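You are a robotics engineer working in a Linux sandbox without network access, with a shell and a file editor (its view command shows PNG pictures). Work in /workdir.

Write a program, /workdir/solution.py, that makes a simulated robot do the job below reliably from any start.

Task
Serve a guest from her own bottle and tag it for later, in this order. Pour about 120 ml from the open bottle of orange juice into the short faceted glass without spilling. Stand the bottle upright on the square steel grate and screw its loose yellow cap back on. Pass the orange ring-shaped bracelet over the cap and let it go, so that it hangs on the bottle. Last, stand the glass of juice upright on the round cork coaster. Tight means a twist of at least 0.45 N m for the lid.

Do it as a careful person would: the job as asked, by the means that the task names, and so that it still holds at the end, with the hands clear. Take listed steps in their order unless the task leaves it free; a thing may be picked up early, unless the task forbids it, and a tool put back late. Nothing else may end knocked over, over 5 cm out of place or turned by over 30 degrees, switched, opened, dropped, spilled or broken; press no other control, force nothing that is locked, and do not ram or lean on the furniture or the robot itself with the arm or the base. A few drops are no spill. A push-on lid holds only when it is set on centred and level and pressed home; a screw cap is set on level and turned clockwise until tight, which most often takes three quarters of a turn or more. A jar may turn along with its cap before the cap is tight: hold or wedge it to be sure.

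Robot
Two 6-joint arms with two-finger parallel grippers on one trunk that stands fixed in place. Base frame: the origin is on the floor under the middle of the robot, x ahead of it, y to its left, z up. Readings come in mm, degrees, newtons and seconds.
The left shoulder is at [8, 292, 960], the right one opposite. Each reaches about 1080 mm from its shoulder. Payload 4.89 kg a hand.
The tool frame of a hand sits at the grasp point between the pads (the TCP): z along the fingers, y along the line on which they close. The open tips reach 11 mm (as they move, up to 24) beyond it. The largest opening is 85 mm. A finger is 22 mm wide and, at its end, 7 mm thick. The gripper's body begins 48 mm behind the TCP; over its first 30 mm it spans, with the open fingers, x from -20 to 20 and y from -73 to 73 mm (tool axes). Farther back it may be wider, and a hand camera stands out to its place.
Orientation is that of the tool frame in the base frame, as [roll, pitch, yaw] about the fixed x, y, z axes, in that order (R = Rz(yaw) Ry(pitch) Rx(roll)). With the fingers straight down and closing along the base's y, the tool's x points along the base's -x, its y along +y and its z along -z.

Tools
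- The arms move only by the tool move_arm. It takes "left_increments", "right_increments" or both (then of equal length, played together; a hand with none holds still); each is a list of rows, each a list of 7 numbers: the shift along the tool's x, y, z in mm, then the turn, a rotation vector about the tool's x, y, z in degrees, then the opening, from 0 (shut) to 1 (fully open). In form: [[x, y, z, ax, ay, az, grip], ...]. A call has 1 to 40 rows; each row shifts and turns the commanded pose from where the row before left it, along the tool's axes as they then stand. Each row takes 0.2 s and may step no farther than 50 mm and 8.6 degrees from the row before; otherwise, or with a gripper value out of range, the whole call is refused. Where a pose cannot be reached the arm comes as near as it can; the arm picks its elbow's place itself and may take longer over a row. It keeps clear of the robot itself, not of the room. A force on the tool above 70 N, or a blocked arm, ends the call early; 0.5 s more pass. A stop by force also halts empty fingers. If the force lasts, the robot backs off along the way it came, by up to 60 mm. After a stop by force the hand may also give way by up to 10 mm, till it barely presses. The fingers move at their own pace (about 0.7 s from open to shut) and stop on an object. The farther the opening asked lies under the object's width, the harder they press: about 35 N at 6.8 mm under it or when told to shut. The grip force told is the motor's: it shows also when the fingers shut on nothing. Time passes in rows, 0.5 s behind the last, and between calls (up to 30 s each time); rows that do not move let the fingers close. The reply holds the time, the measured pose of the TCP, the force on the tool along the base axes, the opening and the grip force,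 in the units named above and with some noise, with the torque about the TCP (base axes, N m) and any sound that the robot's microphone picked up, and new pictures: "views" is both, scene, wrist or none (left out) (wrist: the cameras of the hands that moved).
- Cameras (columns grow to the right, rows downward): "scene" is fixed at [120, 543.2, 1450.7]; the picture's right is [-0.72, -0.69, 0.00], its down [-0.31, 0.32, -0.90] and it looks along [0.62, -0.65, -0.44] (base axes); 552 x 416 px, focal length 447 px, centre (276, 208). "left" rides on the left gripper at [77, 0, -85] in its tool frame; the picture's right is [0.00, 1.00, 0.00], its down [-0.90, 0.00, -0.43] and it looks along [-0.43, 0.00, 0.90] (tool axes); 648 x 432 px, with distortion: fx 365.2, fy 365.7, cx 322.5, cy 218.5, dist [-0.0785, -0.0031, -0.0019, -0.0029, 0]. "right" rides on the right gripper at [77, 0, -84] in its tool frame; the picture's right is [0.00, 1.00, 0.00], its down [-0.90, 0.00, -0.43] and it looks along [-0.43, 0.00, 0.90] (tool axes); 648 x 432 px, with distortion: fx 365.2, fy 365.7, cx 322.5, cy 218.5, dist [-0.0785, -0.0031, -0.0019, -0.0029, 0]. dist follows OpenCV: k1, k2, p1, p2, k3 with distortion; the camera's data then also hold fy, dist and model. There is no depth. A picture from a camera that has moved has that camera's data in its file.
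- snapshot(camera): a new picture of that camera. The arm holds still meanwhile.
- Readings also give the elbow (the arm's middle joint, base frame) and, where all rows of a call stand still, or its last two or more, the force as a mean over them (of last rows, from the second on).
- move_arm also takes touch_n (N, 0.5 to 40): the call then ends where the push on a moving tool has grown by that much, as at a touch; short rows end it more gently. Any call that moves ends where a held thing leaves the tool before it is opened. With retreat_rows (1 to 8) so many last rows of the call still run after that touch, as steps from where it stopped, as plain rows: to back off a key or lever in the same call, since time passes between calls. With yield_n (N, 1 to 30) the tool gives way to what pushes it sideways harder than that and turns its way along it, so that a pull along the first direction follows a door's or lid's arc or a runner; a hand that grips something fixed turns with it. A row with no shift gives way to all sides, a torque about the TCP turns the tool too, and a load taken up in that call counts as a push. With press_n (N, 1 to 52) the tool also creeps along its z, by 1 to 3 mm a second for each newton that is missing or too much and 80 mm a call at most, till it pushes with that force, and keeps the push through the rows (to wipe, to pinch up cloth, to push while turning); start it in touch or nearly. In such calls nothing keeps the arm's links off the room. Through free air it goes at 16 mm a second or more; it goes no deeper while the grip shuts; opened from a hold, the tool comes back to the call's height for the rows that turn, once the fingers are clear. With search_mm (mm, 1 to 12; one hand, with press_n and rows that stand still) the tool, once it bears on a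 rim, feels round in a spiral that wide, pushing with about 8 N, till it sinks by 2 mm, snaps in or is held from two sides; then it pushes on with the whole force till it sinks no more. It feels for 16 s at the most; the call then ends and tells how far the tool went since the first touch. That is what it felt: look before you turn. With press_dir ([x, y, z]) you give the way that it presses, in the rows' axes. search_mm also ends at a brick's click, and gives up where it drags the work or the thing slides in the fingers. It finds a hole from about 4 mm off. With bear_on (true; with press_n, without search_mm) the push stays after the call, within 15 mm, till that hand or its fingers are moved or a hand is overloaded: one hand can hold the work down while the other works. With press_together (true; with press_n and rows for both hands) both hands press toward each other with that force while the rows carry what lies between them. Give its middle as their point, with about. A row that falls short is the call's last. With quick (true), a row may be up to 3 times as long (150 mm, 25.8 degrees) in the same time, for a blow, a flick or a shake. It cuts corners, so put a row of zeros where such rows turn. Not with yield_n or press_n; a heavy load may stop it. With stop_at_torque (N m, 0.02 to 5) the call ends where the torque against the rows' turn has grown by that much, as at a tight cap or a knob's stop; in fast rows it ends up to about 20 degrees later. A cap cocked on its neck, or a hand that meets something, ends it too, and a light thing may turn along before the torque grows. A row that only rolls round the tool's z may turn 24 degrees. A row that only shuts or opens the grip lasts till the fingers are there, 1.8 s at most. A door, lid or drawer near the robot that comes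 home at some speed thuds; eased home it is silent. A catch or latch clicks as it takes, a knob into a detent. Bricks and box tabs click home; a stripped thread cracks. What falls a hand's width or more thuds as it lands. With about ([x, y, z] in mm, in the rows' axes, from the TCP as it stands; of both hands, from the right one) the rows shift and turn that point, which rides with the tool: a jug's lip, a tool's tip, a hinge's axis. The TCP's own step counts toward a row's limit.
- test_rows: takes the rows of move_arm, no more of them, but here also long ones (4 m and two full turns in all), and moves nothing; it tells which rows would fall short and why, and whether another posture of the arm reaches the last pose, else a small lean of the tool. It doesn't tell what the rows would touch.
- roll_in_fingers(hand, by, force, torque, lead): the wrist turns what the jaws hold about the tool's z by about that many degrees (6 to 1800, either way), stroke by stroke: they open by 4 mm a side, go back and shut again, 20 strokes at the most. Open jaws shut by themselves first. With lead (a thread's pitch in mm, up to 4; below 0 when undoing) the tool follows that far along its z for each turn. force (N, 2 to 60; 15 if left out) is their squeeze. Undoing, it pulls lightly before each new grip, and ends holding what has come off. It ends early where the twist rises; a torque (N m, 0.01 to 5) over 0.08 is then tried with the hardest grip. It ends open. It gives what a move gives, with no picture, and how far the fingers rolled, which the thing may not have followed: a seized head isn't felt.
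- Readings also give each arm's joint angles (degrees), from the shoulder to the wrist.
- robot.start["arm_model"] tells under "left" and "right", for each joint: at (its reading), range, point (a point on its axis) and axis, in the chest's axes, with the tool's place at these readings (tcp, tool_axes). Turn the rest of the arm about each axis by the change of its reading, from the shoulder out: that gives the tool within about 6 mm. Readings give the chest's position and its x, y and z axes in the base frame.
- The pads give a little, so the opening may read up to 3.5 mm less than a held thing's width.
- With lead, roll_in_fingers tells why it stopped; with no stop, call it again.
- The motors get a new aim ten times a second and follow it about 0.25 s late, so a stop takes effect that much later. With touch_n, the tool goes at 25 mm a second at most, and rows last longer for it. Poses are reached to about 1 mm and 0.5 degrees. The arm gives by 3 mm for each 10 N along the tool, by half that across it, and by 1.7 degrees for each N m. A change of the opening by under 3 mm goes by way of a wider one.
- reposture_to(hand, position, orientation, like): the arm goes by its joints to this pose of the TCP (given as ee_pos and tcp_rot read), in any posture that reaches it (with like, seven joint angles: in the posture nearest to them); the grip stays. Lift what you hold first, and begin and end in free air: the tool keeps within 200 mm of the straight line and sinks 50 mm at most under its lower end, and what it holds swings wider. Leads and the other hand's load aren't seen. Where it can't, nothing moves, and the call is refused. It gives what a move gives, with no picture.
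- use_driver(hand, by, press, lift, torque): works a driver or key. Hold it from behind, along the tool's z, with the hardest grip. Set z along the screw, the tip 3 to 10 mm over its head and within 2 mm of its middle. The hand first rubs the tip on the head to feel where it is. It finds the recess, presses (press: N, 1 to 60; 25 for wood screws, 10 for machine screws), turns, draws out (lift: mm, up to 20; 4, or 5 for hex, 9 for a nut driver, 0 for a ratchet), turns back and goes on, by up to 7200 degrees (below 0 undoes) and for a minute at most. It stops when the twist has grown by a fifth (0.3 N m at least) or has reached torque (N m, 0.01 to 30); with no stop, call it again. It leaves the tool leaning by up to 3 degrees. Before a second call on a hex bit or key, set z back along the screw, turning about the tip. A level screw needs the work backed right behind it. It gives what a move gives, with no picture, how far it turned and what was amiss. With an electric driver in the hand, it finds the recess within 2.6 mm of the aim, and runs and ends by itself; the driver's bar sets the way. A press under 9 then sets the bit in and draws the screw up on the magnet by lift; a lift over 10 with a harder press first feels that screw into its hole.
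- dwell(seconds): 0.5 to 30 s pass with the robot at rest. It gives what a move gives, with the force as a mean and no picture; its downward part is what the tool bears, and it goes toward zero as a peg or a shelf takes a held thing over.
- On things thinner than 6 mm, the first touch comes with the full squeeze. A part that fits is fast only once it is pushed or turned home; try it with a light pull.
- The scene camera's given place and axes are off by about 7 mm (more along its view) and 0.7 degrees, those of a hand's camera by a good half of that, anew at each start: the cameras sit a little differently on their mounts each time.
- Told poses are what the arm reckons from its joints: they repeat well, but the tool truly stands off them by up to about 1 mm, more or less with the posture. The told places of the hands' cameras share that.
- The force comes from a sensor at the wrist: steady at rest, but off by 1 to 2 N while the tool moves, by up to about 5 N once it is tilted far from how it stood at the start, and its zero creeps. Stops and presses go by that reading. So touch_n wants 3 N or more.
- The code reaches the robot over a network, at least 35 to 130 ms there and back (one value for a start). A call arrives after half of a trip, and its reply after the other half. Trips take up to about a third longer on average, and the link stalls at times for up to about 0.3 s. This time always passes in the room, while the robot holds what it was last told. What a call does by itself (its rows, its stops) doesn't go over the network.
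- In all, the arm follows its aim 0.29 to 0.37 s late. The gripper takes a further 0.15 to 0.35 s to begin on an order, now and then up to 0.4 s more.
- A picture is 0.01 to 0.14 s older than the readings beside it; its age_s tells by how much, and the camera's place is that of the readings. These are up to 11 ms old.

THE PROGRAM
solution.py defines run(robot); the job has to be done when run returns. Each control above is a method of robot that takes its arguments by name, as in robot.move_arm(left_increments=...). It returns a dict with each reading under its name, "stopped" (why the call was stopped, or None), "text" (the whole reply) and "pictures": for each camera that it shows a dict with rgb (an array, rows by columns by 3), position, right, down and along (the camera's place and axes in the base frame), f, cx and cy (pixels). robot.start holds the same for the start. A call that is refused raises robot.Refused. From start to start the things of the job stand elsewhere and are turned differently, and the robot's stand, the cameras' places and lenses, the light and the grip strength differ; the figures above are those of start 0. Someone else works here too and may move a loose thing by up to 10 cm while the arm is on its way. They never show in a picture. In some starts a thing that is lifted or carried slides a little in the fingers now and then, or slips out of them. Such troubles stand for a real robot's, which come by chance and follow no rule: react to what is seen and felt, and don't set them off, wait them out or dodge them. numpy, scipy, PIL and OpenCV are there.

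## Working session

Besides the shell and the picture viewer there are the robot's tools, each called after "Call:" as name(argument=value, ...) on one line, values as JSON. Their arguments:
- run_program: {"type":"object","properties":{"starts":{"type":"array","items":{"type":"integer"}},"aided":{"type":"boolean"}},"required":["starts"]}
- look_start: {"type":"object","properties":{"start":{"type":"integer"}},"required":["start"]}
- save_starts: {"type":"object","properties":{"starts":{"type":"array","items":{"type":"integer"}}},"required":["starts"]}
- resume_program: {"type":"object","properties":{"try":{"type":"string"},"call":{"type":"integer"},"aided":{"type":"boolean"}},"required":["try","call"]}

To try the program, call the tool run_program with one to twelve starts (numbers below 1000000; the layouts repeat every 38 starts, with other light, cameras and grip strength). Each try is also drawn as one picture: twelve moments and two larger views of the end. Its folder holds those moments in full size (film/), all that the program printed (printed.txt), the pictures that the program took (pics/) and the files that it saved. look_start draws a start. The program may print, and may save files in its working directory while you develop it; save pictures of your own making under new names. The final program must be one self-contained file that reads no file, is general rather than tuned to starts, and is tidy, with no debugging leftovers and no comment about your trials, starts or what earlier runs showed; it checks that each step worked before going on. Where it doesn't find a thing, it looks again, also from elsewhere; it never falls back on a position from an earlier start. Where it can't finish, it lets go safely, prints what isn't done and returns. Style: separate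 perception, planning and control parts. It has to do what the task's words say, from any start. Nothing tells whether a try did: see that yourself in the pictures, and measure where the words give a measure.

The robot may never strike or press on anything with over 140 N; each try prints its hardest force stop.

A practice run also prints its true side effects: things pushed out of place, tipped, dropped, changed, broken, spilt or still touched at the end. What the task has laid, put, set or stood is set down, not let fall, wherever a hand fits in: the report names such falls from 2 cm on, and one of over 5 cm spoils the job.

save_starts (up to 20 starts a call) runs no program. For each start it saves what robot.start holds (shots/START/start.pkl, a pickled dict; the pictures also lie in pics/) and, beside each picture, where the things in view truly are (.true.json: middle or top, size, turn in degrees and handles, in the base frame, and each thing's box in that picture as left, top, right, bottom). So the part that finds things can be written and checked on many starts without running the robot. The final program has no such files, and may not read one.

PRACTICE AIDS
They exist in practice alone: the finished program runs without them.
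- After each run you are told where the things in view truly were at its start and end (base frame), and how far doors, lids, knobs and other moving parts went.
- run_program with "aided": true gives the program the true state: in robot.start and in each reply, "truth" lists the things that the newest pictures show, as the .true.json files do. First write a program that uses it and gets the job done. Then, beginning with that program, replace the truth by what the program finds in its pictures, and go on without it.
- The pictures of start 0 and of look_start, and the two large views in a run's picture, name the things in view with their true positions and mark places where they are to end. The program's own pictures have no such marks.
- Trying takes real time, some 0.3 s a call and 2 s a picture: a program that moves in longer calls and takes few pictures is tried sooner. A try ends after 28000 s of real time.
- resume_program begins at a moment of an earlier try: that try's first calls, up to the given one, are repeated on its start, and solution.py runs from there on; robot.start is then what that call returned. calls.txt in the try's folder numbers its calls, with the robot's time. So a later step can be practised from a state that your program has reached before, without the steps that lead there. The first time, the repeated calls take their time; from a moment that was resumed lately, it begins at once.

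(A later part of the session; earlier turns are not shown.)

```bash
cd /workdir && cat src/c_plan_core.py src/e_control.py
```

```text
# ======================================================================================
# Planning
# ======================================================================================

# The shoulders are level with the counter, which curves round to the left one: a wider outward
# swing than this would bring a shoulder's housing against its edge.
OUTWARD_SWING = {"left": -20.0, "right": -45.0}


class ArmModel:
    """Closed-form kinematics of one arm, read off the robot's own description of it.

    The wrist has two postures.  Plain, it reaches farthest with the fingers pointing down;
    flipped, it stays above a level tool, which is how things are taken from the side.
    """

    def __init__(self, start, side):
        model, used = start["arm_model"][side], [0, 1, 3, 4, 5, 6]
        chest = np.array(start["chest position"], float)
        points = np.array(model["point"])[used] + chest
        axes = unit(np.array(model["axis"])[used])
        tcp, tool = np.array(model["tcp"]) + chest, np.array(model["tool_axes"]).T
        normal = axes[1]
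        self.limits = np.array(model["range"])[used]
        self.middle = self.limits.mean(1)
        self.limits[0, 0] = OUTWARD_SWING[side]
        self.base = points[0]
        self.hand_length = (tcp - points[4]) @ tool[:, 2]
        wrist = tcp - self.hand_length * tool[:, 2]
        self.offsets = (np.vstack([points[1:4], wrist]) - self.base) @ normal
        self.wrist_link = (wrist - points[4]) @ axes[4]
        upper, fore = (v - (v @ normal) * normal for v in np.diff(points[1:4], axis=0))
        self.upper, self.fore = np.linalg.norm(upper), np.linalg.norm(fore)
        self.handed = np.sign(np.cross(normal, UP) @ (wrist - self.base))
        self.plain = np.sign(np.cross(normal, tool[:, 2]) @ axes[4])
        self.senses = np.sign([axes[0] @ UP, 1, axes[2] @ normal, axes[3] @ normal, 1, axes[5] @ tool[:, 2]])
        self.zero = np.array(model["at"])[used] - self._angles(normal, upper, fore, axes[4], tool)

    def _angles(self, normal, upper, fore, wrist_axis, tool):
        def angle(a, b, axis):
            return np.degrees(np.arctan2(dot(np.cross(a, b), axis), dot(a, b)))

        x, z = tool[..., 0], tool[..., 2]
        return self.senses * np.stack([
            bearing(normal), angle(UP, upper, normal), angle(upper, fore, normal),
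            angle(fore, wrist_axis, normal), angle(normal, z, wrist_axis), angle(wrist_axis, x, z)], -1)

    def solve(self, poses, flipped):
        """Joint angles (NaN where out of reach) and the corners of the arm from shoulder to wrist."""
        z = poses[..., :3, 2]
        wrist = poses[..., :3, 3] - self.hand_length * z
        out = wrist - self.base
        with np.errstate(invalid="ignore"):
            radius = np.hypot(out[..., 0], out[..., 1])
            swing = np.degrees(np.arccos(self.offsets[3] / np.where(radius > 170, radius, np.nan)))
            normal = direction(bearing(out) + self.handed * swing)
            wrist_axis = unit(np.cross(normal, z)) * self.plain * (-1 if flipped else 1)
            span = out - self.wrist_link * wrist_axis - self.offsets[3] * normal
            length = np.linalg.norm(span, axis=-1, keepdims=True)
            along = (self.upper ** 2 - self.fore ** 2 + length ** 2) / (2 * length)
            rise = np.sqrt(self.upper ** 2 - along ** 2)
            upper = (along * span - self.handed * rise * np.cross(normal, span)) / length
            joints = self.zero + self._angles(normal, upper, span - upper, wrist_axis, poses[..., :3, :3])
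            joints = self.middle + wrap(joints - self.middle)
        planar = [0 * upper, upper, upper, span, span]
        corners = [self.base + v + self.offsets[i] * normal for v, i in zip(planar, (0, 0, 1, 2, 3))]
        return joints, np.stack(corners + [wrist], -2)


def _link_balls():
    """Balls along the arm: the weights of its corners for each, and the radii."""
    rows, radii = [], []
    for link, first, count, radius in ((0, 0.25, 5, 58.0), (2, 0, 8, 46.0), (3, 0, 3, 52.0), (4, 0.5, 2, 52.0)):
        for t in np.linspace(first, 1, count):
            rows.append((1 - t) * np.eye(6)[link] + t * np.eye(6)[link + 1])
            radii.append(radius)
    return np.array(rows), np.array(radii)


LINK_WEIGHTS, LINK_RADII = _link_balls()
UPPER_ARM_BALLS = 5
LONG_LINK_BALLS = 11                # those of the upper arm and forearm, which the hand may hit


def hand_balls(opening):
    """Balls (x, y, z, radius) that fill the gripper and its camera, in the tool frame."""
    tip, half = tip_reach(opening), opening / 2
    pairs = [(7, half + 4, tip - 4, 4), (-7, half + 4, tip - 4, 4), (0, half + 8, tip - 22, 11),
             (0, half + 14, tip - 42, 15), (0, half / 2 + 33, -58, 19), (0, 20, -68, 20),
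             (-46, 8, -92, 9), (-46, 8, -108, 9)]
    singles = [(0, 0, -105, 38), (0, 0, -135, 39), (0, 0, -170, 41), (0, 0, -205, 42),
               (55, 0, -108, 11), (83, 0, -96, 22)]
    return np.array(pairs + [(x, -y, z, r) for x, y, z, r in pairs] + singles, float)


def load_balls(name):
    """Points on the outside of a thing, as balls of no size, in its own frame."""
    outline = {"bottle": ((36, 0), (41, 12), (41, 85), (41, 160), (29, 190), (20, 212), (18, 232)),
               "glass": ((30, 0), (42, 60), (42, 90))}.get(name, ((RADIUS[name], 0),))
    around = direction(np.arange(0.0, 360.0, 45.0))
    points = np.vstack([radius * around + height * UP for radius, height in outline])
    return np.column_stack([points, np.zeros(len(points))])


def moved_balls(pose, balls):
    return np.column_stack([transform(pose, balls[:, :3]), balls[:, 3]])


def cylinders_of(name, place):
    """Upright cylinders (x, y, top, radius) that together enclose a standing thing."""
    if name == "bottle":
        parts = [(0, 0, 172, RADIUS[name]), (0, 0, 196, 34), (0, 0, HEIGHT[name], 23)]
    elif name == "grate":
        parts = [(x, y, HEIGHT[name], 21) for x in (-50, 50) for y in (-50, 50)] + [(0, 0, HEIGHT[name], 70)]
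    else:
        parts = [(0, 0, HEIGHT[name], RADIUS[name])]
    return moved_balls(frame(*place), np.array(parts, float))


# A thing in a hand: its name and the tool's pose in the thing's frame.
Load = namedtuple("Load", "name tool")
# All that decides how much room an arm takes, apart from the pose of its tool.
Stance = namedtuple("Stance", "side flipped opening load")


class Room:
    """Tells what arm poses cost: infinite where out of reach or in something's way."""

    POST = (0.0, 0.0, 3000.0, 70.0)  # the robot's own column, as a cylinder

    def __init__(self, models, places, floor=TABLE, balls=np.zeros((0, 4))):
        self.models, self.places, self.floor, self.balls = models, dict(places), floor, balls

    def without(self, *names):
        return Room(self.models, {n: p for n, p in self.places.items() if n not in names}, self.floor, self.balls)

    def having(self, name, place):
        return Room(self.models, {**self.places, name: place}, self.floor, self.balls)

    def beside(self, stance, poses):
        """This room with an arm standing in all of the poses."""
        _, centres, radii = self._body(stance, np.reshape(poses, (-1, 4, 4)))
        balls = np.column_stack([centres.reshape(-1, 3), np.tile(radii, len(centres))])
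        return Room(self.models, self.places, self.floor, np.vstack([self.balls, balls[np.isfinite(balls[:, 0])]]))

    def _body(self, stance, poses):
        joints, corners = self.models[stance.side].solve(poses, stance.flipped)
        balls = hand_balls(stance.opening)
        if stance.load:
            balls = np.vstack([balls, moved_balls(np.linalg.inv(stance.load.tool), load_balls(stance.load.name))])
        centres = np.concatenate([LINK_WEIGHTS @ corners, transform(poses, balls[:, :3])], -2)
        return joints, centres, np.concatenate([LINK_RADII, balls[:, 3]])

    def _strain(self, side, joints):
        limits = self.models[side].limits
        spare = np.minimum(joints - limits[:, 0], limits[:, 1] - joints).min(-1)
        elbow, wrist = joints[..., 2], np.abs(np.sin(np.radians(joints[..., 4])))
        cost = np.maximum(0, 1 - elbow / 40) ** 2 * 4 + np.maximum(0, 1 - wrist / 0.7) ** 2 * 3
        return np.where((spare > 4) & (elbow > 9) & (elbow < 152) & (wrist > 0.25), cost, np.inf)

    def _crowding(self, centres, radii):
        cylinders = np.vstack([self.POST, *itertools.starmap(cylinders_of, self.places.items())])
        flat = centres.reshape(-1, 3)
        aside = cdist(flat[:, :2], cylinders[:, :2]) - cylinders[:, 3]
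        above = flat[:, 2:] - cylinders[:, 2]
        apart = np.hypot(np.maximum(aside, 0), np.maximum(above, 0)) + np.minimum(np.maximum(aside, above), 0)
        things = (apart.min(1).reshape(len(centres), -1) - radii).min(1)
        table = (centres[..., 2] - radii - self.floor + np.where(radii > 5, -4.0, 1.0))[:, UPPER_ARM_BALLS:]
        links, hand = centres[:, :LONG_LINK_BALLS], centres[:, len(LINK_RADII):]
        own = np.linalg.norm(links[:, :, None] - hand[:, None], axis=-1)
        own = (own - radii[:LONG_LINK_BALLS, None] - radii[len(LINK_RADII):]).min((1, 2))
        robot = own + 10
        if len(self.balls):
            apart = (cdist(flat, self.balls[:, :3]) - self.balls[:, 3]).min(1)
            robot = np.minimum(robot, (apart.reshape(len(centres), -1) - radii).min(1))
        cost = np.maximum(0, 1 - things / 35) ** 2 * 2 + np.maximum(0, 1 - robot / 70) ** 2 * 2
        return np.where((things > 6) & (table.min(1) > 0) & (robot > 20), cost, np.inf)

    def cost(self, stance, ways):
        """The cost of each way (N x K poses): that of its worst pose."""
        joints, centres, radii = self._body(stance, ways)
        cost = self._strain(stance.side, joints)
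        cost[(np.abs(np.diff(joints, axis=1)) > 170).any((1, 2))] = np.inf
        open_ways = np.flatnonzero(np.isfinite(cost).all(1))
        for batch in np.array_split(open_ways, 1 + len(open_ways) * ways.shape[1] // 200):
            if len(batch):
                cost[batch] += self._crowding(np.concatenate(centres[batch]), radii).reshape(len(batch), -1)
        return cost.max(1)

    def leg(self, stance, a, b, swing):
        """Closely spaced poses from a to b, rolling the long way round if the wrist needs it.

        The tool goes straight, or with `swing` the wrist goes on an arc round the shoulder.
        """
        model = self.models[stance.side]

        def poses(twist):
            turn = np.linalg.norm(turn_between(a, b)) + abs(twist)
            count = 2 + int(max(np.linalg.norm(b[:3, 3] - a[:3, 3]) / 20, turn / (4 if swing else 6)))
            path = between(a, b, np.linspace(0, 1, count), twist)
            if swing:
                wrists = (path[:, :3, 3] - model.hand_length * path[:, :3, 2] - model.base) * [1, 1, 0]
                radii, angles = (np.linspace(*ends[[0, -1]], count)
                                 for ends in (np.linalg.norm(wrists, axis=1), bearing(wrists)))
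                path[:, :3, 3] += radii[:, None] * direction(angles) - wrists
            return path

        direct = poses(0.0)
        roll = model.solve(direct, stance.flipped)[0][:, 5]
        jump = np.nansum(np.diff(roll) - wrap(np.diff(roll)))
        if abs(jump) > 180 and not (stance.load and stance.load.name in VESSELS):
            return poses(jump * model.senses[5])
        return direct

    def _risk(self, load, path):
        """What it costs to carry a thing high up, or over the glass."""
        feet = transform(path, np.linalg.inv(load.tool)[None, :3, 3])[:, 0]
        risk = np.sum(feet[:, 2] - TABLE) / (600 if load.name in VESSELS else 3000)
        if "glass" in self.places:
            risk += 0.3 * np.sum(np.linalg.norm((feet - self.places["glass"].foot)[:, :2], axis=1) < 90)
        return risk

    def route(self, stance, start, goal):
        """A free path of closely spaced poses from start to goal, or None."""
        base = self.models[stance.side].base

        def aside(pose, lift, pull):
            return shift(lift * UP - pull * unit((pose[:3, 3] - base) * [1, 1, 0])) @ pose

        def detours():
            yield []
            for lift, pull in sorted(itertools.product((0, 50, 110, 180, 260, 330), (0, 90, 180, 280)), key=sum)[1:]:
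                top = min(start[2, 3], goal[2, 3]) + lift
                yield [aside(pose, max(0, top - pose[2, 3]), pull) for pose in (start, goal)]
            chance = np.random.default_rng(0)
            for tried in range(160):
                middle = shift(chance.normal(0, 130, 3) * [1, 1, 0]) @ between(start, goal, [chance.random()])[0]
                lifts = chance.uniform(0, (200, 300, 200)) * (tried >= 20)
                corners = [aside(pose, lift, chance.uniform(0, 120)) for pose, lift in zip((start, middle, goal), lifts)]
                yield corners if tried >= 20 else [middle]

        ends = self.cost(stance, np.array([[start], [goal]]))
        if not np.isfinite(ends[1]):
            return None
        best, best_cost = None, np.inf
        for tried, (corners, swing) in enumerate(itertools.product(detours(), (False, True))):
            corners = [start] + corners + [goal]
            path = np.concatenate([self.leg(stance, a, b, swing)[1:] for a, b in zip(corners, corners[1:])])
            cost = 0.02 * len(path) + (self._risk(stance.load, path) if stance.load else 0.0)
            if cost + ends[1] < best_cost:
                away = np.linalg.norm(path[:, :3, 3] - start[:3, 3], axis=1) > (0 if np.isfinite(ends[0]) else 30)
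                away[-1] = True
                cost += self.cost(stance, path[None, away.argmax():])[0]
                if cost < best_cost:
                    best, best_cost = path, cost
            if best is not None and tried >= 87:
                break
        return best
# ======================================================================================
# Control
# ======================================================================================

# The most that one row moves (mm, degrees), and whether moves start and end softly.
Pace = namedtuple("Pace", "shift turn soft")
BRISK = Pace(44.0, 8.0, False)
STEADY = Pace(24.0, 5.0, True)
GENTLE = Pace(12.0, 3.0, True)
PROBE = Pace(5.0, 2.0, False)
CREEP = Pace(1.6, 1.0, False)
ROWS_PER_CALL = 40


class Arms:
    """Moves the two arms along given poses and keeps their latest readings."""

    def __init__(self, robot):
        self.robot, self.readings = robot, robot.start
        self.models = {side: ArmModel(robot.start, side) for side in SIDES}
        self.command = {side: FULL_OPENING for side in SIDES}
        self.load = {side: None for side in SIDES}

    def _call(self, control, **arguments):
        try:
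            self.readings = getattr(self.robot, control)(**arguments)
        except self.robot.Refused as refusal:
            raise Trouble(f"{control} was refused: {refusal}") from refusal
        return self.readings["stopped"]

    def pose(self, side):
        pose = shift(self.readings[side + "_ee_pos"])
        pose[:3, :3] = Rotation.from_euler("xyz", self.readings[side + "_tcp_rot"], degrees=True).as_matrix()
        return pose

    def width(self, side):
        return self.readings[side + "_grip_width"]

    def force(self, side):
        return np.array(self.readings.get(side + "_mean force", self.readings[side + "_ft_force"]))

    def twist(self, side, point):
        """The torque on the tool about the upright through a point, in N m."""
        lever = (self.pose(side)[:3, 3] - point) / 1000
        return self.readings[side + "_torque"][2] + np.cross(lever, self.force(side))[2]

    def is_shut(self, side):
        return self.command[side] == 0

    def stance(self, side):
        flipped = self.readings[side + "_joint angles"][5] < 0
        return Stance(side, flipped, self.width(side), self.load[side])

    def wait(self, seconds):
        self._call("dwell", seconds=seconds)

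    def picture(self, side):
        return self.robot.snapshot(camera=side)["pictures"][side]

    def send(self, side, poses, **options):
        """One call that steps through the poses; tells why it stopped early, if it did."""
        rows, now = [], self.pose(side)
        for pose in poses:
            step = now[:3, :3].T @ (pose[:3, 3] - now[:3, 3])
            rows.append([*step.tolist(), *turn_between(now, pose).tolist(), self.command[side] / FULL_OPENING])
            now = pose
        return self._call("move_arm", **{side + "_increments": rows}, **options)

    def follow(self, side, path, pace, **options):
        """Goes along a path of poses at a pace; tells why it stopped early, if it did."""
        path = [self.pose(side), *path]
        spans = [max(np.linalg.norm(b[:3, 3] - a[:3, 3]) / pace.shift,
                     np.linalg.norm(turn_between(a, b)) / pace.turn, 1e-6) for a, b in zip(path, path[1:])]
        clock = np.concatenate([[0.0], np.cumsum(spans)])
        calls = math.ceil(clock[-1] / (ROWS_PER_CALL - 5))
        count = math.ceil(clock[-1] / calls) + (4 if pace.soft else 0)
        row = np.arange(count) + 0.5
        speed = np.minimum(1, np.minimum(row, count - row) / 4) if pace.soft else np.ones(count)
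        for call in range(calls):
            marks = np.interp((call + np.cumsum(speed) / speed.sum()) * clock[-1] / calls, clock, range(len(path)))
            legs = np.minimum(marks.astype(int), len(path) - 2)
            poses = [between(path[i], path[i + 1], [mark - i])[0] for i, mark in zip(legs, marks)]
            stopped = self.send(side, poses, **options)
            if stopped:
                return stopped
            self._make_good(side, poses[-1], 3.0)
        return None

    def _make_good(self, side, goal, tolerance):
        """Takes up what is left between the tool and its goal."""
        now = self.pose(side)
        off, turned = np.linalg.norm(goal[:3, 3] - now[:3, 3]), np.linalg.norm(turn_between(now, goal))
        if off > 20 or turned > 6:
            raise Trouble(f"the {side} arm fell short by {off:.0f} mm and {turned:.0f} degrees")
        if off > tolerance or turned > tolerance * 0.6:
            self.send(side, between(now, goal, (0.5, 1.0)))

    def move(self, side, path, pace, tolerance=3.0):
        """Goes along a path that should be free, to within the tolerance."""
        stopped = self.follow(side, path, pace)
        if stopped:
            raise Trouble(f"the {side} arm was {stopped}")
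        self._make_good(side, path[-1], tolerance)

    def feel(self, side, goal, newtons, pace=CREEP):
        """Creeps toward the goal until the tool meets something; tells whether it did."""
        stopped = self.follow(side, [goal], pace, touch_n=newtons)
        if stopped and "as much as was asked" not in stopped:
            raise Trouble(f"the {side} arm was {stopped}")
        return stopped is not None

    def screw(self, side, point, degrees, step, newtons, torque):
        """Turns clockwise about the upright through a point while pressing down, until the twist grows."""
        tool, count = self.pose(side), math.ceil(degrees / step)
        up, about = tool[:3, :3].T @ UP, tool[:3, :3].T @ (point - tool[:3, 3])
        row = [0.0, 0.0, 0.0, *(-up * degrees / count).tolist(), self.command[side] / FULL_OPENING]
        self._call("move_arm", **{side + "_increments": [row] * count}, about=about.tolist(),
                   press_n=newtons, press_dir=(-up).tolist(), stop_at_torque=torque)

    def grip(self, side, opening):
        self.command[side] = float(np.clip(opening, 0.0, FULL_OPENING))
        self.send(side, [self.pose(side)])
        return self.width(side)

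    def reposture(self, side, pose, flipped):
        joints = self.models[side].solve(pose[None], flipped)[0][0].tolist()
        angles = Rotation.from_matrix(pose[:3, :3]).as_euler("xyz", degrees=True)
        self._call("reposture_to", hand=side, position=pose[:3, 3].tolist(), orientation=angles.tolist(),
                   like=joints[:2] + [0.0] + joints[2:])
        if self.stance(side).flipped != flipped:
            raise Trouble(f"the {side} wrist did not change its posture")
```

```bash
cd /workdir && cat src/d_plan_tasks.py
```

```text
# A way to hold a thing: the wrist posture, the tool's pose in the thing's frame, the opening
# before the fingers close, and a cost that ranks it.
Grip = namedtuple("Grip", "flipped tool opening cost")
# A grip used by one arm from one heading.
Grasp = namedtuple("Grasp", "cost side grip heading")
Pour = namedtuple("Pour", "cost grasp heading sense watch")
Screw = namedtuple("Screw", "cost side grip first last")
Handover = namedtuple("Handover", "cost give receive")
NO_GRASP = Grasp(np.inf, None, None, None)

HEADINGS = np.arange(-180.0, 180.0, 5.0)
WIDTH = {"bottle": 73.5, "glass": 73.0, "cap": 41.0, "ring": 64.0}
WIDTH_SLACK = 6.0                   # how far from its width the fingers may stop on a thing
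CAMERA_IN_TOOL = np.array([77.0, 0.0, -84.0])
LIFT = 30.0                         # how far a thing is raised before it is carried
AWKWARD = 6.0                       # the cost of a step above which things are better moved first
STEEPEST_TILT = 84.0
OVER_ALL_THINGS = TABLE + 245
WORK_AREA = (380.0, -560.0), (1200.0, 600.0)


def side_grip(dip, height, back, cost, flipped=True):
    return Grip(flipped, tool_pose(dip, True, -back, height), FULL_OPENING, cost)


def top_grip(name, dip, camera_up, cost):
    """A grip on a flat thing with the lowest corner of the pads just clear of the counter."""
    tip, sin, cos = tip_reach(WIDTH[name]), math.sin(math.radians(dip)), math.cos(math.radians(dip))
    ahead = 11 * sin - tip * cos - 11 * (dip - 45) / 45
    tool = tool_pose(dip, camera_up, ahead, 2 + tip * sin + 11 * cos)
    return Grip(False, tool, min(FULL_OPENING, WIDTH[name] + 24), cost)


LEVEL_GRIPS = [side_grip(0, 95, 0, 0.0), side_grip(0, 95, 6, 1.0)]
GRIPS = {
    "bottle": LEVEL_GRIPS + [side_grip(22, 105, 7, 2.0, flipped=False)],
    "glass": [side_grip(16, 41, 5, 0.0), side_grip(12, 44, 5, 0.5), side_grip(8, 47, 6, 1.2),
              side_grip(28, 40, 11, 3.0, flipped=False)],
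    "cap": [top_grip("cap", 90, False, 0.0), top_grip("cap", 75, False, 1.0), top_grip("cap", 60, False, 2.0),
            top_grip("cap", 45, True, 4.0)],
    "ring": [top_grip("ring", 90, False, 0.0), top_grip("ring", 75, False, 0.5), top_grip("ring", 60, False, 1.0),
             top_grip("ring", 48, True, 2.0), top_grip("ring", 38, True, 3.0)],
}


def approach(name, tool):
    """Tool poses in the thing's frame, from where the hand has a good look up to the grip."""
    if HEIGHT[name] < 20:
        steps = [(0, 0, 75), (0, 0, 35), (0, 0, 0)]
    else:
        steps = [(-125, 0, 50 if name == "bottle" else 35), (-75, 0, 0), (-35, 0, 0), (0, 0, 0)]
    return shift(steps) @ tool


def handling_cost(room, side, name, grip, foot, headings):
    """For each heading, the cost of taking the thing from this spot or leaving it there."""
    frames = frame(foot, headings)[:, None]
    under = [n for n in ("grate", "coaster") if n in room.places and foot[2] > TABLE + 3
             and gap(room.places[n].foot, foot) < RADIUS[n]]
    empty = Stance(side, grip.flipped, grip.opening, None)
    loaded = Stance(side, grip.flipped, WIDTH[name], Load(name, grip.tool))
    room = room.without(name)
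    cost = grip.cost + room.without(*under).cost(empty, frames @ approach(name, grip.tool))
    possible = np.isfinite(cost)
    cost[possible] += 0.3 * room.cost(loaded, frames[possible] @ shift(LIFT * UP) @ grip.tool)
    return cost


def plan_grasp(room, side, name, grip, near=None):
    """The best heading, near a given one if any, to take a thing from.

    The bottle is taken by its flats and the bracelet beside its chip.
    """
    place = room.places[name]
    if name == "bottle":
        skew = np.repeat(np.arange(-15.0, 16.0, 5.0), 4)
        headings, extra = wrap(place.yaw + np.tile([0, 90, 180, 270], 7) + skew), (skew / 7) ** 2
    elif name == "ring":
        headings, extra = HEADINGS, np.maximum(0, np.abs(wrap(HEADINGS - place.yaw, 180)) - 40) / 15
    else:
        headings, extra = HEADINGS, 0.0
    if near is not None:
        turn = np.abs(wrap(headings - near))
        extra = extra + np.where(turn < 16, turn / 50, np.inf)
    return cheapest(room, side, grip, place.foot, headings,
                    handling_cost(room, side, name, grip, place.foot, headings) + extra)


def plan_setting_down(room, side, name, grip, foot, extra=0.0):
    return cheapest(room, side, grip, foot, HEADINGS, handling_cost(room, side, name, grip, foot, HEADINGS) + extra)


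def cheapest(room, side, grip, foot, headings, costs):
    """The grasp of least cost; among equals, the one that points most nearly away from the shoulder."""
    costs = costs + np.abs(wrap(headings - bearing(foot - room.models[side].base))) / 300
    best = int(np.argmin(costs))
    return Grasp(costs[best], side, grip, headings[best]) if np.isfinite(costs[best]) else NO_GRASP


def least(plans):
    return min(plans, key=lambda plan: plan.cost, default=NO_GRASP)


def plan_move(room, name, foot, sides=SIDES):
    """The grasp with which one arm takes a thing and also gets it to the foot point."""
    def both_ends(side, grip):
        grasp = plan_grasp(room, side, name, grip)
        if not np.isfinite(grasp.cost):
            return NO_GRASP
        return grasp._replace(cost=grasp.cost + plan_setting_down(room, side, name, grip, foot).cost)

    return least(both_ends(side, grip) for side in sides for grip in GRIPS[name])


def free_spots(room, name, count=24):
    """Clear spots among the things, hence on the counter, roomy and central ones first."""
    feet = np.array([p.foot[:2] for p in room.places.values()])
    walls = ConvexHull(feet, qhull_options="QJ").equations
    spots = np.array(list(itertools.product(np.arange(520.0, 1000.0, 30.0), np.arange(-360.0, 361.0, 30.0))))
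    spots = spots[(spots @ walls[:, :2].T + walls[:, 2]).max(1) < 40]
    space = np.min([np.linalg.norm(spots - p.foot[:2], axis=1) - RADIUS[n] - RADIUS[name]
                    for n, p in room.places.items() if n != name], axis=0)
    rank = np.linalg.norm(spots - (820, 0), axis=1) - 2 * np.minimum(space, 90)
    chosen = []
    for spot in spots[space > 20][np.argsort(rank[space > 20])]:
        if len(chosen) < count and all(gap(spot, c) > 50 for c in chosen):
            chosen.append(np.append(spot, TABLE))
    return chosen


def plan_relay(room, name, judge, good_enough=4.0):
    """A spot to move a thing to so that the next step, which `judge` prices, becomes possible."""
    best_cost, best_spot = np.inf, None
    for tried, spot in enumerate(free_spots(room, name)):
        move = plan_move(room, name, spot)
        if move.cost < best_cost:
            heading = plan_setting_down(room, move.side, name, move.grip, spot).heading
            after = judge(room.having(name, Place(spot, heading)))
            if move.cost + after < best_cost:
                best_cost, best_spot = move.cost + after, spot
            if after < good_enough / 2:
                break
        if best_spot is not None and tried >= 7:
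            break
    return best_cost, best_spot


def pouring_frames(glass, heading, sense, tilts):
    """Poses of the bottle as it tips sideways (sense +1: to the left of the heading) over the glass."""
    tilts = np.asarray(tilts, float)
    rad = np.radians(tilts)
    clear = LIFT + BOTTLE_MOUTH * np.cos(rad) + (37 - MOUTH_RADIUS) * np.sin(rad)
    back = np.interp(tilts, (0, 30, 55, 65), (110, 65, 20, 10))
    lip = np.stack([0 * tilts, -sense * back, np.maximum(clear, HEIGHT["glass"] + 32)], -1)
    tipped = shift(lip) @ spin((1, 0, 0), -sense * tilts) @ shift((0, -sense * MOUTH_RADIUS, -BOTTLE_MOUTH))
    return frame(glass, np.asarray(heading)[..., None]) @ tipped


def plan_tipping(room, side, grip):
    """Heading and sense of the pour for the arm that has the bottle, and the pose of the hand that watches."""
    glass = room.places["glass"].foot
    room = room.without("bottle")
    pourer = Stance(side, grip.flipped, WIDTH["bottle"], Load("bottle", grip.tool))
    watcher = Stance(other(side), True, FULL_OPENING, None)
    headings = np.arange(-90.0, 91.0, 10.0)
    ways = [(heading, sense) for sense in (1, -1) for heading in headings]
    poses = np.concatenate([pouring_frames(glass, headings, sense, (0, 20, 40, 60, 72, 90)) for sense in (1, -1)])
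    poses = poses @ grip.tool
    costs = room.cost(pourer, poses)
    stands = [tool_pose(0, True, -back, 110) for back in (160, 210, 270)]
    posts = np.concatenate([frame(glass, headings) @ stand for stand in stands])
    behind = glass + np.array([90, 130, 170])[:, None, None] * direction(headings)
    clutter = sum((np.linalg.norm((behind - place.foot)[..., :2], axis=-1) < RADIUS[name] + 35).any(0)
                  for name, place in room.places.items() if name in ("cap", "ring", "coaster"))
    best = Pour(np.inf, None, None, None, None)
    for i in np.argsort(costs)[:8]:
        if costs[i] >= best.cost:
            break
        heading, sense = ways[i]
        slant = np.cos(np.radians(headings - heading - 90 * sense))
        watch = room.beside(pourer, poses[i]).cost(watcher, posts[:, None]) / 2
        watch += np.tile(slant ** 2 + clutter, 3) + np.repeat((0.0, 0.6, 1.5), len(headings))
        if costs[i] + watch.min() < best.cost:
            best = Pour(costs[i] + watch.min(), None, heading, sense, posts[watch.argmin()])
    return best


def pouring_step(history, tilt, portion):
    """How much farther to tip, from the (time, ml) seen so far; None when it is time to stop."""
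    times, amounts = np.array(history[-4:]).T
    flow = max(0.0, np.polyfit(times, amounts, 1)[0]) if len(times) > 1 else 0.0
    if amounts[-1] + 1.3 * flow >= portion:
        return None
    if amounts[-1] < 3:
        return 3.0 if tilt < 68 else 1.0
    return 0.5 if flow < (6.0 if amounts[-1] < portion - 35 else 3.0) else 0.0


def top_of(room, name):
    return room.places[name].foot + HEIGHT[name] * UP


def seat_of(room, name):
    return room.places["bottle"].foot + SEAT[name] * UP


def ground_under(room, spot):
    """The point of the counter, grate or coaster below a spot."""
    for name, radius in (("grate", GRATE_SIDE / 2), ("coaster", RADIUS["coaster"] - 5)):
        if name in room.places:
            x, y, _ = transform(np.linalg.inv(frame(*room.places[name])), spot[None])[0]
            if (max(abs(x), abs(y)) if name == "grate" else math.hypot(x, y)) < radius:
                return np.append(spot[:2], TABLE + HEIGHT[name])
    return np.append(spot[:2], TABLE)


def plan_pour(room):
    """The whole pour with the things where they stand, up to the bottle's place on the grate."""
    def with_grip(side, grip):
        grasp = plan_grasp(room, side, "bottle", grip)
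        if not np.isfinite(grasp.cost):
            return NO_GRASP
        pour = plan_tipping(room, side, grip)
        standing = plan_setting_down(room, side, "bottle", grasp.grip, top_of(room, "grate"))
        return pour._replace(cost=pour.cost + grasp.cost + min(standing.cost, 6.0) / 2, grasp=grasp)

    return least(with_grip(side, grip) for side in SIDES for grip in GRIPS["bottle"])


def plan_strokes(room, side, grip):
    """The widest clockwise sweep of headings in which a hand can turn the cap on a bottle."""
    ways = frame(seat_of(room, "cap"), HEADINGS)[:, None] @ shift([(0, 0, -4), (0, 0, 35)]) @ grip.tool
    free = room.without("bottle").cost(Stance(side, False, grip.opening, None), ways) < 4.5
    roll = room.models[side].solve(ways[:, 0], False)[0][:, 5]
    first, steps = None, 0
    for i in np.flatnonzero(free):
        n = 0
        while n < 60 and free[i - n - 1] and abs(roll[i - n - 1] - roll[i - n]) < 30:
            n += 1
        if n > steps:
            first, steps = HEADINGS[i], n
    if steps < 7:
        return Screw(np.inf, side, grip, None, None)
    return Screw(grip.cost + 30 / steps, side, grip, first, first - 5.0 * steps)


def plan_holding(room, side):
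    return least(plan_grasp(room, side, "bottle", grip) for grip in LEVEL_GRIPS)


def plan_turning(room, side):
    return least(plan_strokes(room, side, grip) for grip in GRIPS["cap"])


def plan_tightening(room):
    """The grasp that holds the bottle, priced with how well the other hand can then turn the cap."""
    def with_holder(side):
        hold = plan_holding(room, side)
        if not np.isfinite(hold.cost):
            return NO_GRASP
        pose = frame(room.places["bottle"].foot, hold.heading) @ hold.grip.tool
        turn = plan_turning(room.beside(Stance(side, True, WIDTH["bottle"], None), pose), other(side))
        return hold._replace(cost=hold.cost / 2 + turn.cost)

    return least(with_holder(side) for side in SIDES)


def tightening_costs(room):
    """For each heading that the bottle may be set on the grate at, how awkward it gets to tighten the cap."""
    yaws = np.arange(0.0, 90.0, 15.0)
    costs = [min(plan_tightening(room.having("bottle", Place(top_of(room, "grate"), yaw))).cost, 15.0) for yaw in yaws]
    return np.interp(HEADINGS, yaws, costs, period=90.0)


def plan_lowering(room, side, name, grip):
    """The heading at which a hand lowers the cap or the bracelet over the bottle's neck."""
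    seat = seat_of(room, name)
    ways = frame(seat, HEADINGS)[:, None] @ shift([(0, 0, 0), (0, 0, 45), (0, 0, 90)]) @ grip.tool
    costs = room.without("bottle", name).cost(Stance(side, False, grip.opening, None), ways)
    return cheapest(room, side, grip, seat, HEADINGS, costs)


def plan_fetching(room, name):
    """The grasp that picks the cap or the bracelet up, priced with lowering it over the neck."""
    def with_grip(side, grip):
        grasp = plan_grasp(room, side, name, grip)
        if not np.isfinite(grasp.cost):
            return NO_GRASP
        return grasp._replace(cost=grasp.cost + plan_lowering(room, side, name, grip).cost)

    return least(with_grip(side, grip) for side in SIDES for grip in GRIPS[name])


def plan_handovers(room, side, tool):
    """Ways, best first, for a hand that has the cap upside down to offer its top to the other hand."""
    grip = GRIPS["cap"][0]
    spots = np.array(list(itertools.product((520.0, 620.0, 720.0), (-120.0, 0.0, 120.0), (1080.0, 1200.0))))
    turns = np.array(list(itertools.product(np.arange(-180.0, 180.0, 20.0), (65.0, 90.0, 115.0), range(0, 360, 45))))
    turns = spin(UP, turns[:, 0]) @ spin((0, 1, 0), turns[:, 1]) @ spin(UP, turns[:, 2])
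    caps = (shift(spots)[:, None] @ turns).reshape(-1, 4, 4)
    giver = Stance(side, False, WIDTH["cap"], Load("cap", tool))
    receiver = Stance(other(side), False, grip.opening, None)
    over = shift(HEIGHT["cap"] * UP) @ spin((1, 1, 0), 180.0)
    receive = caps[:, None] @ over @ approach("cap", grip.tool)
    costs = room.cost(receiver, receive) + (caps[:, 2, 3] - TABLE) / 200
    possible = np.isfinite(costs)
    costs[possible] += room.cost(giver, caps[possible, None] @ shift([(0, 0, 0), (0, 0, 60)]) @ tool)
    for i in np.argsort(costs)[:np.isfinite(costs).sum()]:
        if np.isfinite(room.beside(giver, caps[i] @ tool).cost(receiver, receive[i, None, :1])[0]):
            yield Handover(costs[i], caps[i] @ tool, receive[i])


def plan_look(room, stance, now, target, pitch, distance):
    """Tool poses, best first, from which the hand's camera sees a point about as asked."""
    headings, poses, extra = np.arange(-180.0, 180.0, 15.0), [], []
    for steeper, farther in itertools.product((0, -10, 10, -20), (1.0, 1.25, 0.85, 1.55)):
        tool = tool_pose(pitch + steeper + (-21 if stance.flipped else 21), stance.flipped)
        sight = direction(0.0) * math.cos(math.radians(pitch + steeper)) - UP * math.sin(math.radians(pitch + steeper))
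        tool[:3, 3] = -distance * farther * sight - tool[:3, :3] @ CAMERA_IN_TOOL
        poses.append(frame(target, headings) @ tool)
        extra += [abs(steeper) / 12 + abs(math.log(farther)) * 5] * len(headings)
    poses = np.concatenate(poses)
    costs = room.cost(stance, poses[:, None]) + extra + np.linalg.norm(poses[:, :3, 3] - now[:3, 3], axis=1) / 600
    costs += np.abs(wrap(np.tile(headings, 16) - bearing(target - room.models[stance.side].base))) / 90
    order = np.argsort(costs)[:np.isfinite(costs).sum()]
    blocked = obstruction(room, transform(poses[order], CAMERA_IN_TOOL[None])[:, 0], target)
    return poses[order[np.argsort(costs[order] + 6 * blocked)]]


def obstruction(room, cameras, target):
    """For each camera, from 0 to 1, how much the bottle or the other arm is in the way of its view of a target."""
    balls = room.balls
    bottle = room.places.get("bottle")
    if bottle and gap(bottle.foot, target) > 60:
        balls = np.vstack([balls, moved_balls(frame(*bottle), load_balls("bottle"))])
    if not len(balls):
        return np.zeros(len(cameras))
    rays = target + np.linspace(0.15, 1, 14)[:, None] * (cameras[:, None] - target)
    clear = (cdist(rays.reshape(-1, 3), balls[:, :3]) - balls[:, 3]).reshape(len(cameras), -1, len(balls))
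    return np.clip(1 - clear.min((1, 2)) / 60, 0, 1)


def survey_stops(side, round_):
    """Postures and poses from which a hand's camera sees its half of the counter; others for each round."""
    y, forward, turn = ((170, 0, 0), (60, -50, 15), (300, 30, -20), (200, -90, -10))[round_]
    sign = 1 if side == "left" else -1
    rows = ((False, 430, 1260, 90), (False, 640, 1230, 90), (False, 790, 1200, 70), (True, 620, 1220, 25))
    return [(flipped, frame((x + forward, sign * y - 30, z), sign * turn) @ tool_pose(dip, flipped))
            for flipped, x, z, dip in rows]


def close_to(a, b):
    return np.linalg.norm(a[:3, 3] - b[:3, 3]) < 10 and np.linalg.norm(turn_between(a, b)) < 4


def raised_pose(side, flipped, x, y, z, heading):
    """A pose of the left hand, or its mirror image for the right one."""
    sign = 1 if side == "left" else -1
    return frame((x, sign * y, z), sign * heading) @ tool_pose(20 if flipped else 90, flipped)


def rest_poses(side, flipped):
    """High and close to the shoulder, clear of all things; the later ones make more room for the other arm."""
    rows = (((560, 420, 1280, 25), (470, 540, 1300, 55), (470, 540, 1480, 55)) if flipped else
            ((360, 320, 1290, 0), (330, 330, 1480, 0)))
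    return [raised_pose(side, flipped, *row) for row in rows]


def flipping_pose(side, flipped):
    """Where the wrist changes its posture: far enough inward for the shoulder to swing out as it does."""
    return raised_pose(side, flipped, *((600, 320, 1290, 10) if flipped else (400, 240, 1290, 0)))
```

```bash
cd /workdir && cat src/f_bench.py
```

```text
ATTEMPTS = 5
WITHIN_A_PUSH = 125.0               # how far from its known place a thing is looked for at first


class Bench:
    """The two arms at the counter and what is known of the things on it: looks, takes and puts."""

    def __init__(self, robot):
        self.arms = Arms(robot)
        self.mounts = {side: np.eye(4) for side in SIDES}
        self.places = {}                # of the things that stand free
        self.lost = set()               # things that fell and have not been seen since
        self.floor = OVER_ALL_THINGS    # the arms stay above it
        self.juice = 0.0                # in the glass

    # ---- getting about ----

    def room(self, side=None):
        """The counter as it is known; for one arm, with the other arm where it stands."""
        room = Room(self.arms.models, self.places, self.floor)
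        return room.beside(self.arms.stance(other(side)), self.arms.pose(other(side))) if side else room

    def route(self, side, goal):
        return self.room(side).route(self.arms.stance(side), self.arms.pose(side), goal)

    def travel(self, side, goal):
        """Goes round all that is known to a pose; the other hand, if it is idle, makes room."""
        arms, path = self.arms, self.route(side, goal)
        if path is None and not arms.is_shut(other(side)):
            self.park(other(side), clear_of=[goal])
            path = self.route(side, goal)
        if path is None:
            raise Trouble(f"the {side} arm has no free way")
        arms.move(side, path, STEADY if arms.load[side] else BRISK)

    def park(self, side, clear_of=()):
        """Takes a hand out of the way, also of the poses that the other one is going to."""
        arms, room = self.arms, self.room(side)
        if len(clear_of):
            room = room.beside(arms.stance(other(side)), np.array(clear_of))
        poses = np.array(rest_poses(side, arms.stance(side).flipped))
        for pose in poses[np.argsort(room.cost(arms.stance(side), poses[:, None]) + 0.3 * np.arange(len(poses)))]:
            if close_to(arms.pose(side), pose):
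                return
            if (path := self.route(side, pose)) is not None:
                return arms.move(side, path, BRISK)

    def set_posture(self, side, flipped):
        if self.arms.stance(side).flipped != flipped:
            if not self.arms.is_shut(other(side)):
                self.park(other(side))
            self.travel(side, flipping_pose(side, not flipped))
            self.arms.reposture(side, flipping_pose(side, flipped), flipped)

    # ---- looking ----

    def view(self, side):
        arms = self.arms
        view = View(arms.picture(side), arms.pose(side), arms.width(side), self.mounts[side])
        return view.hide(self.other_arm_solids(side))

    def other_arm_solids(self, side):
        balls, load = self.room(side).balls, self.arms.load[other(side)]
        corners = unit(grid((1, 1, 1), 1))
        solids = [ball[:3] + ball[3] * corners for ball in balls if ball[3] > 0]
        return solids + ([solid_of(load.name, self.held_pose(other(side)))] if load else [])

    def look_of(self, name):
        return "served glass" if name == "glass" and self.juice > 30 else name

    def overview(self, side, stops):
        views = []
        for flipped, pose in stops:
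            self.set_posture(side, flipped)
            self.travel(side, pose)
            views.append(self.view(side))
        self.park(side)
        return views

    def survey(self):
        """Finds out how the cameras sit, and where all things are."""
        views = []
        self.park(SIDES[1])
        for side in SIDES:
            own = self.overview(side, survey_stops(side, 0))
            self.mounts[side] = mount_pose(mount_from_pads(own))
            views += [view.mounted(self.mounts[side]) for view in own]
        for name in ("bottle", "grate", "coaster", "cap", "ring", "glass"):
            self.search_counter(name, views)

    def search_counter(self, name, views):
        """Finds a thing anywhere on the counter, taking more pictures until the views show it."""
        for round_ in range(1, 5):
            clear = [view.without(solid_of(n, frame(*p)) for n, p in self.places.items() if n != name)
                     for view in views]
            place, score = search(self.look_of(name), clear, *WORK_AREA) if clear else (None, 0.0)
            if score >= 0.7 * LOOKS[self.look_of(name)].least:
                self.note_place(name, place, clear)
                self.floor = TABLE
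                return
            self.floor = OVER_ALL_THINGS
            for side in SIDES:
                if round_ < 4 and not self.arms.is_shut(side):
                    views += self.overview(side, survey_stops(side, round_))
        raise Trouble(f"the {name} is nowhere to be seen")

    def note_place(self, name, place, views):
        """Enters where the views show a thing, on whatever lies under it there."""
        foot = ground_under(self.room().without(name), place.foot)
        if foot[2] != place.foot[2]:
            place = refine(self.look_of(name), views, Place(foot, place.yaw))[0]
        self.places[name] = place._replace(yaw=chip_yaw(views, place.foot)) if name == "ring" else place
        self.lost.discard(name)

    def spot(self, side, name, slack=0.0, reach=WITHIN_A_PUSH):
        """One look at a thing from where the hand is; tells how far it is from where it was thought to be.

        Within the slack, its known place stands.
        """
        view, known = self.view(side), self.places[name]
        in_front = [solid_of(n, frame(*p)) for n, p in self.places.items()
                    if HEIGHT[n] > max(50, HEIGHT[name]) and (n == "bottle" or self.juice > 30)
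                    and gap(p.foot, view.eye) < gap(known.foot, view.eye) + reach - WITHIN_A_PUSH + 20]
        place = locate(self.look_of(name), view.hide(in_front), known, reach)
        if place is None:
            return np.inf
        off = gap(place.foot, known.foot)
        if off >= slack:
            self.note_place(name, place._replace(yaw=known.yaw) if name == "bottle" and off < 12 else place, [view])
        return off

    def go_to_see(self, side, target, pitch, distance, clear_of=()):
        """Brings a hand's camera to where it sees a point well; tells whether it could."""
        arms, room = self.arms, self.room(side)
        if len(clear_of):
            room = room.beside(arms.stance(other(side)), np.array(clear_of))
        for pose in plan_look(room, arms.stance(side), arms.pose(side), target, pitch, distance)[:6]:
            if (path := self.route(side, pose)) is not None:
                arms.move(side, path, BRISK)
                return True
        return False

    def middle_of(self, name):
        return self.places[name].foot + min(HEIGHT[name] / 2, 60) * UP

    def confirm(self, side, name, pitch, slack=0.0, clear_of=()):
        """Has an idle hand look whether a thing still stands about where it did; if not, finds it."""
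        off = np.inf
        if self.go_to_see(side, self.middle_of(name), pitch, 330.0, clear_of):
            off = self.spot(side, name, slack)
        if not np.isfinite(off):
            self.find(side, name)
        return off < 15

    def find(self, side, name):
        """Looks for a thing that is not where it was thought to be: from above, then all over the counter."""
        for hand, pitch, distance in ((side, 60, 450), (other(side), 60, 450), (side, 42, 520)):
            if not self.arms.is_shut(hand) and self.go_to_see(hand, self.middle_of(name), pitch, distance):
                if np.isfinite(self.spot(hand, name, reach=280.0)):
                    return
        self.search_counter(name, [])

    # ---- taking ----

    def held_pose(self, side):
        return self.arms.pose(side) @ np.linalg.inv(self.arms.load[side].tool)

    def held_grip(self, side):
        name, tool = self.arms.load[side]
        return Grip(self.arms.stance(side).flipped, tool, min(FULL_OPENING, WIDTH[name] + 24), 0.0)

    def grips(self, side, name):
        return abs(self.arms.width(side) - WIDTH[name]) < WIDTH_SLACK

    def hand_with(self, name):
        return next((side for side, load in self.arms.load.items() if load and load.name == name), None)

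    def take(self, name, plan):
        """Has a hand lift a thing, unless one holds it already; gives that hand."""
        if not self.hand_with(name):
            side, tool = self.seize(name, plan)
            self.arms.load[side] = Load(name, tool)
            del self.places[name]
            self.arms.move(side, [shift(LIFT * UP) @ self.arms.pose(side)], GENTLE)
            self.check_hold(side)
        return self.hand_with(name)

    def seize(self, name, plan):
        """Closes a hand on a thing in the way that `plan` finds best; gives the hand and its pose on the thing."""
        arms = self.arms
        for _ in range(ATTEMPTS):
            grasp = plan(self.room())
            if not np.isfinite(grasp.cost):
                raise Trouble(f"there is no way to take the {name}")
            side, heading = grasp.side, self.reach(name, grasp)
            if heading is None:
                continue
            tool = np.linalg.inv(frame(self.places[name].foot, heading)) @ arms.pose(side)
            tool[1, 3] = 0.0
            arms.grip(side, 0.0)
            if self.grips(side, name):
                return side, tool
            arms.grip(side, grasp.grip.opening)
            self.back_off(side, name, tool)
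            self.find(side, name)
        raise Trouble(f"the {name} could not be taken")

    def reach(self, name, grasp):
        """Brings the open fingers round a thing, looking on the way; gives the heading, or None to plan anew."""
        arms, side, grip, heading = self.arms, grasp.side, grasp.grip, grasp.heading
        far, near, *_, hold = approach(name, grip.tool)

        def pose(step):
            return frame(self.places[name].foot, heading) @ step

        self.set_posture(side, grip.flipped)
        if not arms.is_shut(other(side)):
            self.park(other(side), clear_of=[pose(far), pose(hold)])
        arms.command[side] = grip.opening
        self.travel(side, pose(far))
        start = arms.pose(side)
        for step, slack in ((near, 20.0), (hold, 10.0)):
            off = self.spot(side, name)
            heading = plan_grasp(self.room(side), side, name, grip, heading).heading if off <= slack else None
            if heading is None:
                break
            if step is near:
                arms.move(side, [pose(near)], GENTLE, 1.0)
            elif not arms.feel(side, pose(hold), 8.0, PROBE):
                return heading
        arms.move(side, [start], GENTLE)
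        if not np.isfinite(off) or off > 20 and name == "bottle":
            self.find(side, name)
        return None

    def check_hold(self, side):
        """Makes sure that the hand still holds its thing, and sees how the thing sits in the fingers."""
        name = self.arms.load[side].name
        if not self.grips(side, name):
            raise Trouble(f"the {name} slipped out")
        return self.view(side)

    # ---- putting ----

    def back_off(self, side, name, tool):
        """Draws the open fingers away from a thing, the way they came."""
        thing = self.arms.pose(side) @ np.linalg.inv(tool)
        self.arms.move(side, thing @ approach(name, tool)[-2::-1], GENTLE)

    def release(self, side):
        """Opens the hand, leaving its thing where it is, and backs off."""
        arms, (name, tool) = self.arms, self.arms.load[side]
        arms.grip(side, self.held_grip(side).opening)
        arms.load[side] = None
        self.back_off(side, name, tool)

    def landing(self, side, foot, extra=0.0):
        """Poses of the hand for setting its thing down: over the foot point, then on its way out."""
        name, grip = self.arms.load[side].name, self.held_grip(side)
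        placing = plan_setting_down(self.room(), side, name, grip, foot, extra)
        if not np.isfinite(placing.cost):
            raise Trouble(f"there is no way to set the {name} down")
        return frame(foot, placing.heading) @ np.array([shift(LIFT * UP) @ grip.tool, *approach(name, grip.tool)])

    def set_down(self, side):
        """Lowers the held thing until it stands, lets go and looks whether it stayed."""
        arms, name = self.arms, self.arms.load[side].name
        thing = self.held_pose(side)
        foot = ground_under(self.room(), thing[:3, 3])
        if not arms.feel(side, shift((foot[2] - thing[2, 3] - 10) * UP) @ arms.pose(side), 4.0):
            raise Trouble(f"the {name} met nothing to stand on")
        self.places[name] = Place(foot, bearing(thing[:3, 0]))
        self.release(side)
        if not np.isfinite(self.spot(side, name, slack=6.0)):
            self.find(side, name)

    def put_at(self, side, foot):
        self.travel(side, self.landing(side, foot)[0])
        self.check_hold(side)
        self.set_down(side)

    def put_on(self, side, base, extra=0.0):
        """Sets the held thing on the grate or coaster, which the other hand keeps an eye on."""
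        for _ in range(ATTEMPTS):
            ways = self.landing(side, top_of(self.room(), base), extra)
            if self.confirm(other(side), base, 55.0, 15.0, ways):
                self.travel(side, ways[0])
                self.check_hold(side)
                if not 15 <= self.spot(other(side), base, slack=15.0) < np.inf:
                    return self.set_down(side)
        raise Trouble(f"the {base} does not stay in one place")

    def put_aside(self, side):
        """Sets the held thing down on the nearest clear spot that the hand gets to."""
        name, now = self.arms.load[side].name, self.arms.pose(side)[:3, 3]
        for spot in sorted(free_spots(self.room(), name), key=lambda spot: gap(spot, now)):
            if plan_setting_down(self.room(), side, name, self.held_grip(side), spot).cost < AWKWARD / 2:
                return self.put_at(side, spot)
        raise Trouble(f"there is no room to set the {name} down")

    def make_way(self, judge, names):
        """Moves one of the things to a better spot if the step that `judge` prices is too awkward as they stand."""
        if not any(self.arms.load.values()) and (cost := judge(self.room())) > AWKWARD:
            for name in names:
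                relayed, spot = plan_relay(self.room(), name, judge)
                if relayed + 2 < cost:
                    return self.put_at(self.take(name, lambda room: plan_move(room, name, spot)), spot)

    # ---- after a setback ----

    def free_hands(self):
        """Opens the hands that carry nothing and draws them out of whatever they are close to."""
        arms = self.arms
        for side in SIDES:
            load = arms.load[side]
            if load and self.grips(side, load.name):
                continue
            if load:
                thing = self.held_pose(side)
                self.places[load.name] = Place(ground_under(self.room(), thing[:3, 3]), bearing(thing[:3, 0]))
                self.lost.add(load.name)
                arms.load[side] = None
            arms.grip(side, FULL_OPENING)
            here, room = arms.pose(side), self.room(side)
            if not np.isfinite(room.cost(arms.stance(side), here[None, None])[0]):
                ways = np.array([here @ shift((0, 0, -back)) for back in (60, 100)] + [shift(70 * UP) @ here])
                arms.move(side, [ways[room.cost(arms.stance(side), ways[:, None]).argmin()]], GENTLE)

    def recover(self):
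        """Gets the hands clear, and finds what has left the fingers."""
        self.arms.wait(2.0)
        self.free_hands()
        for name in sorted(self.lost):
            self.find(min(SIDES, key=lambda side: gap(self.arms.pose(side)[:3, 3], self.places[name].foot)), name)
```

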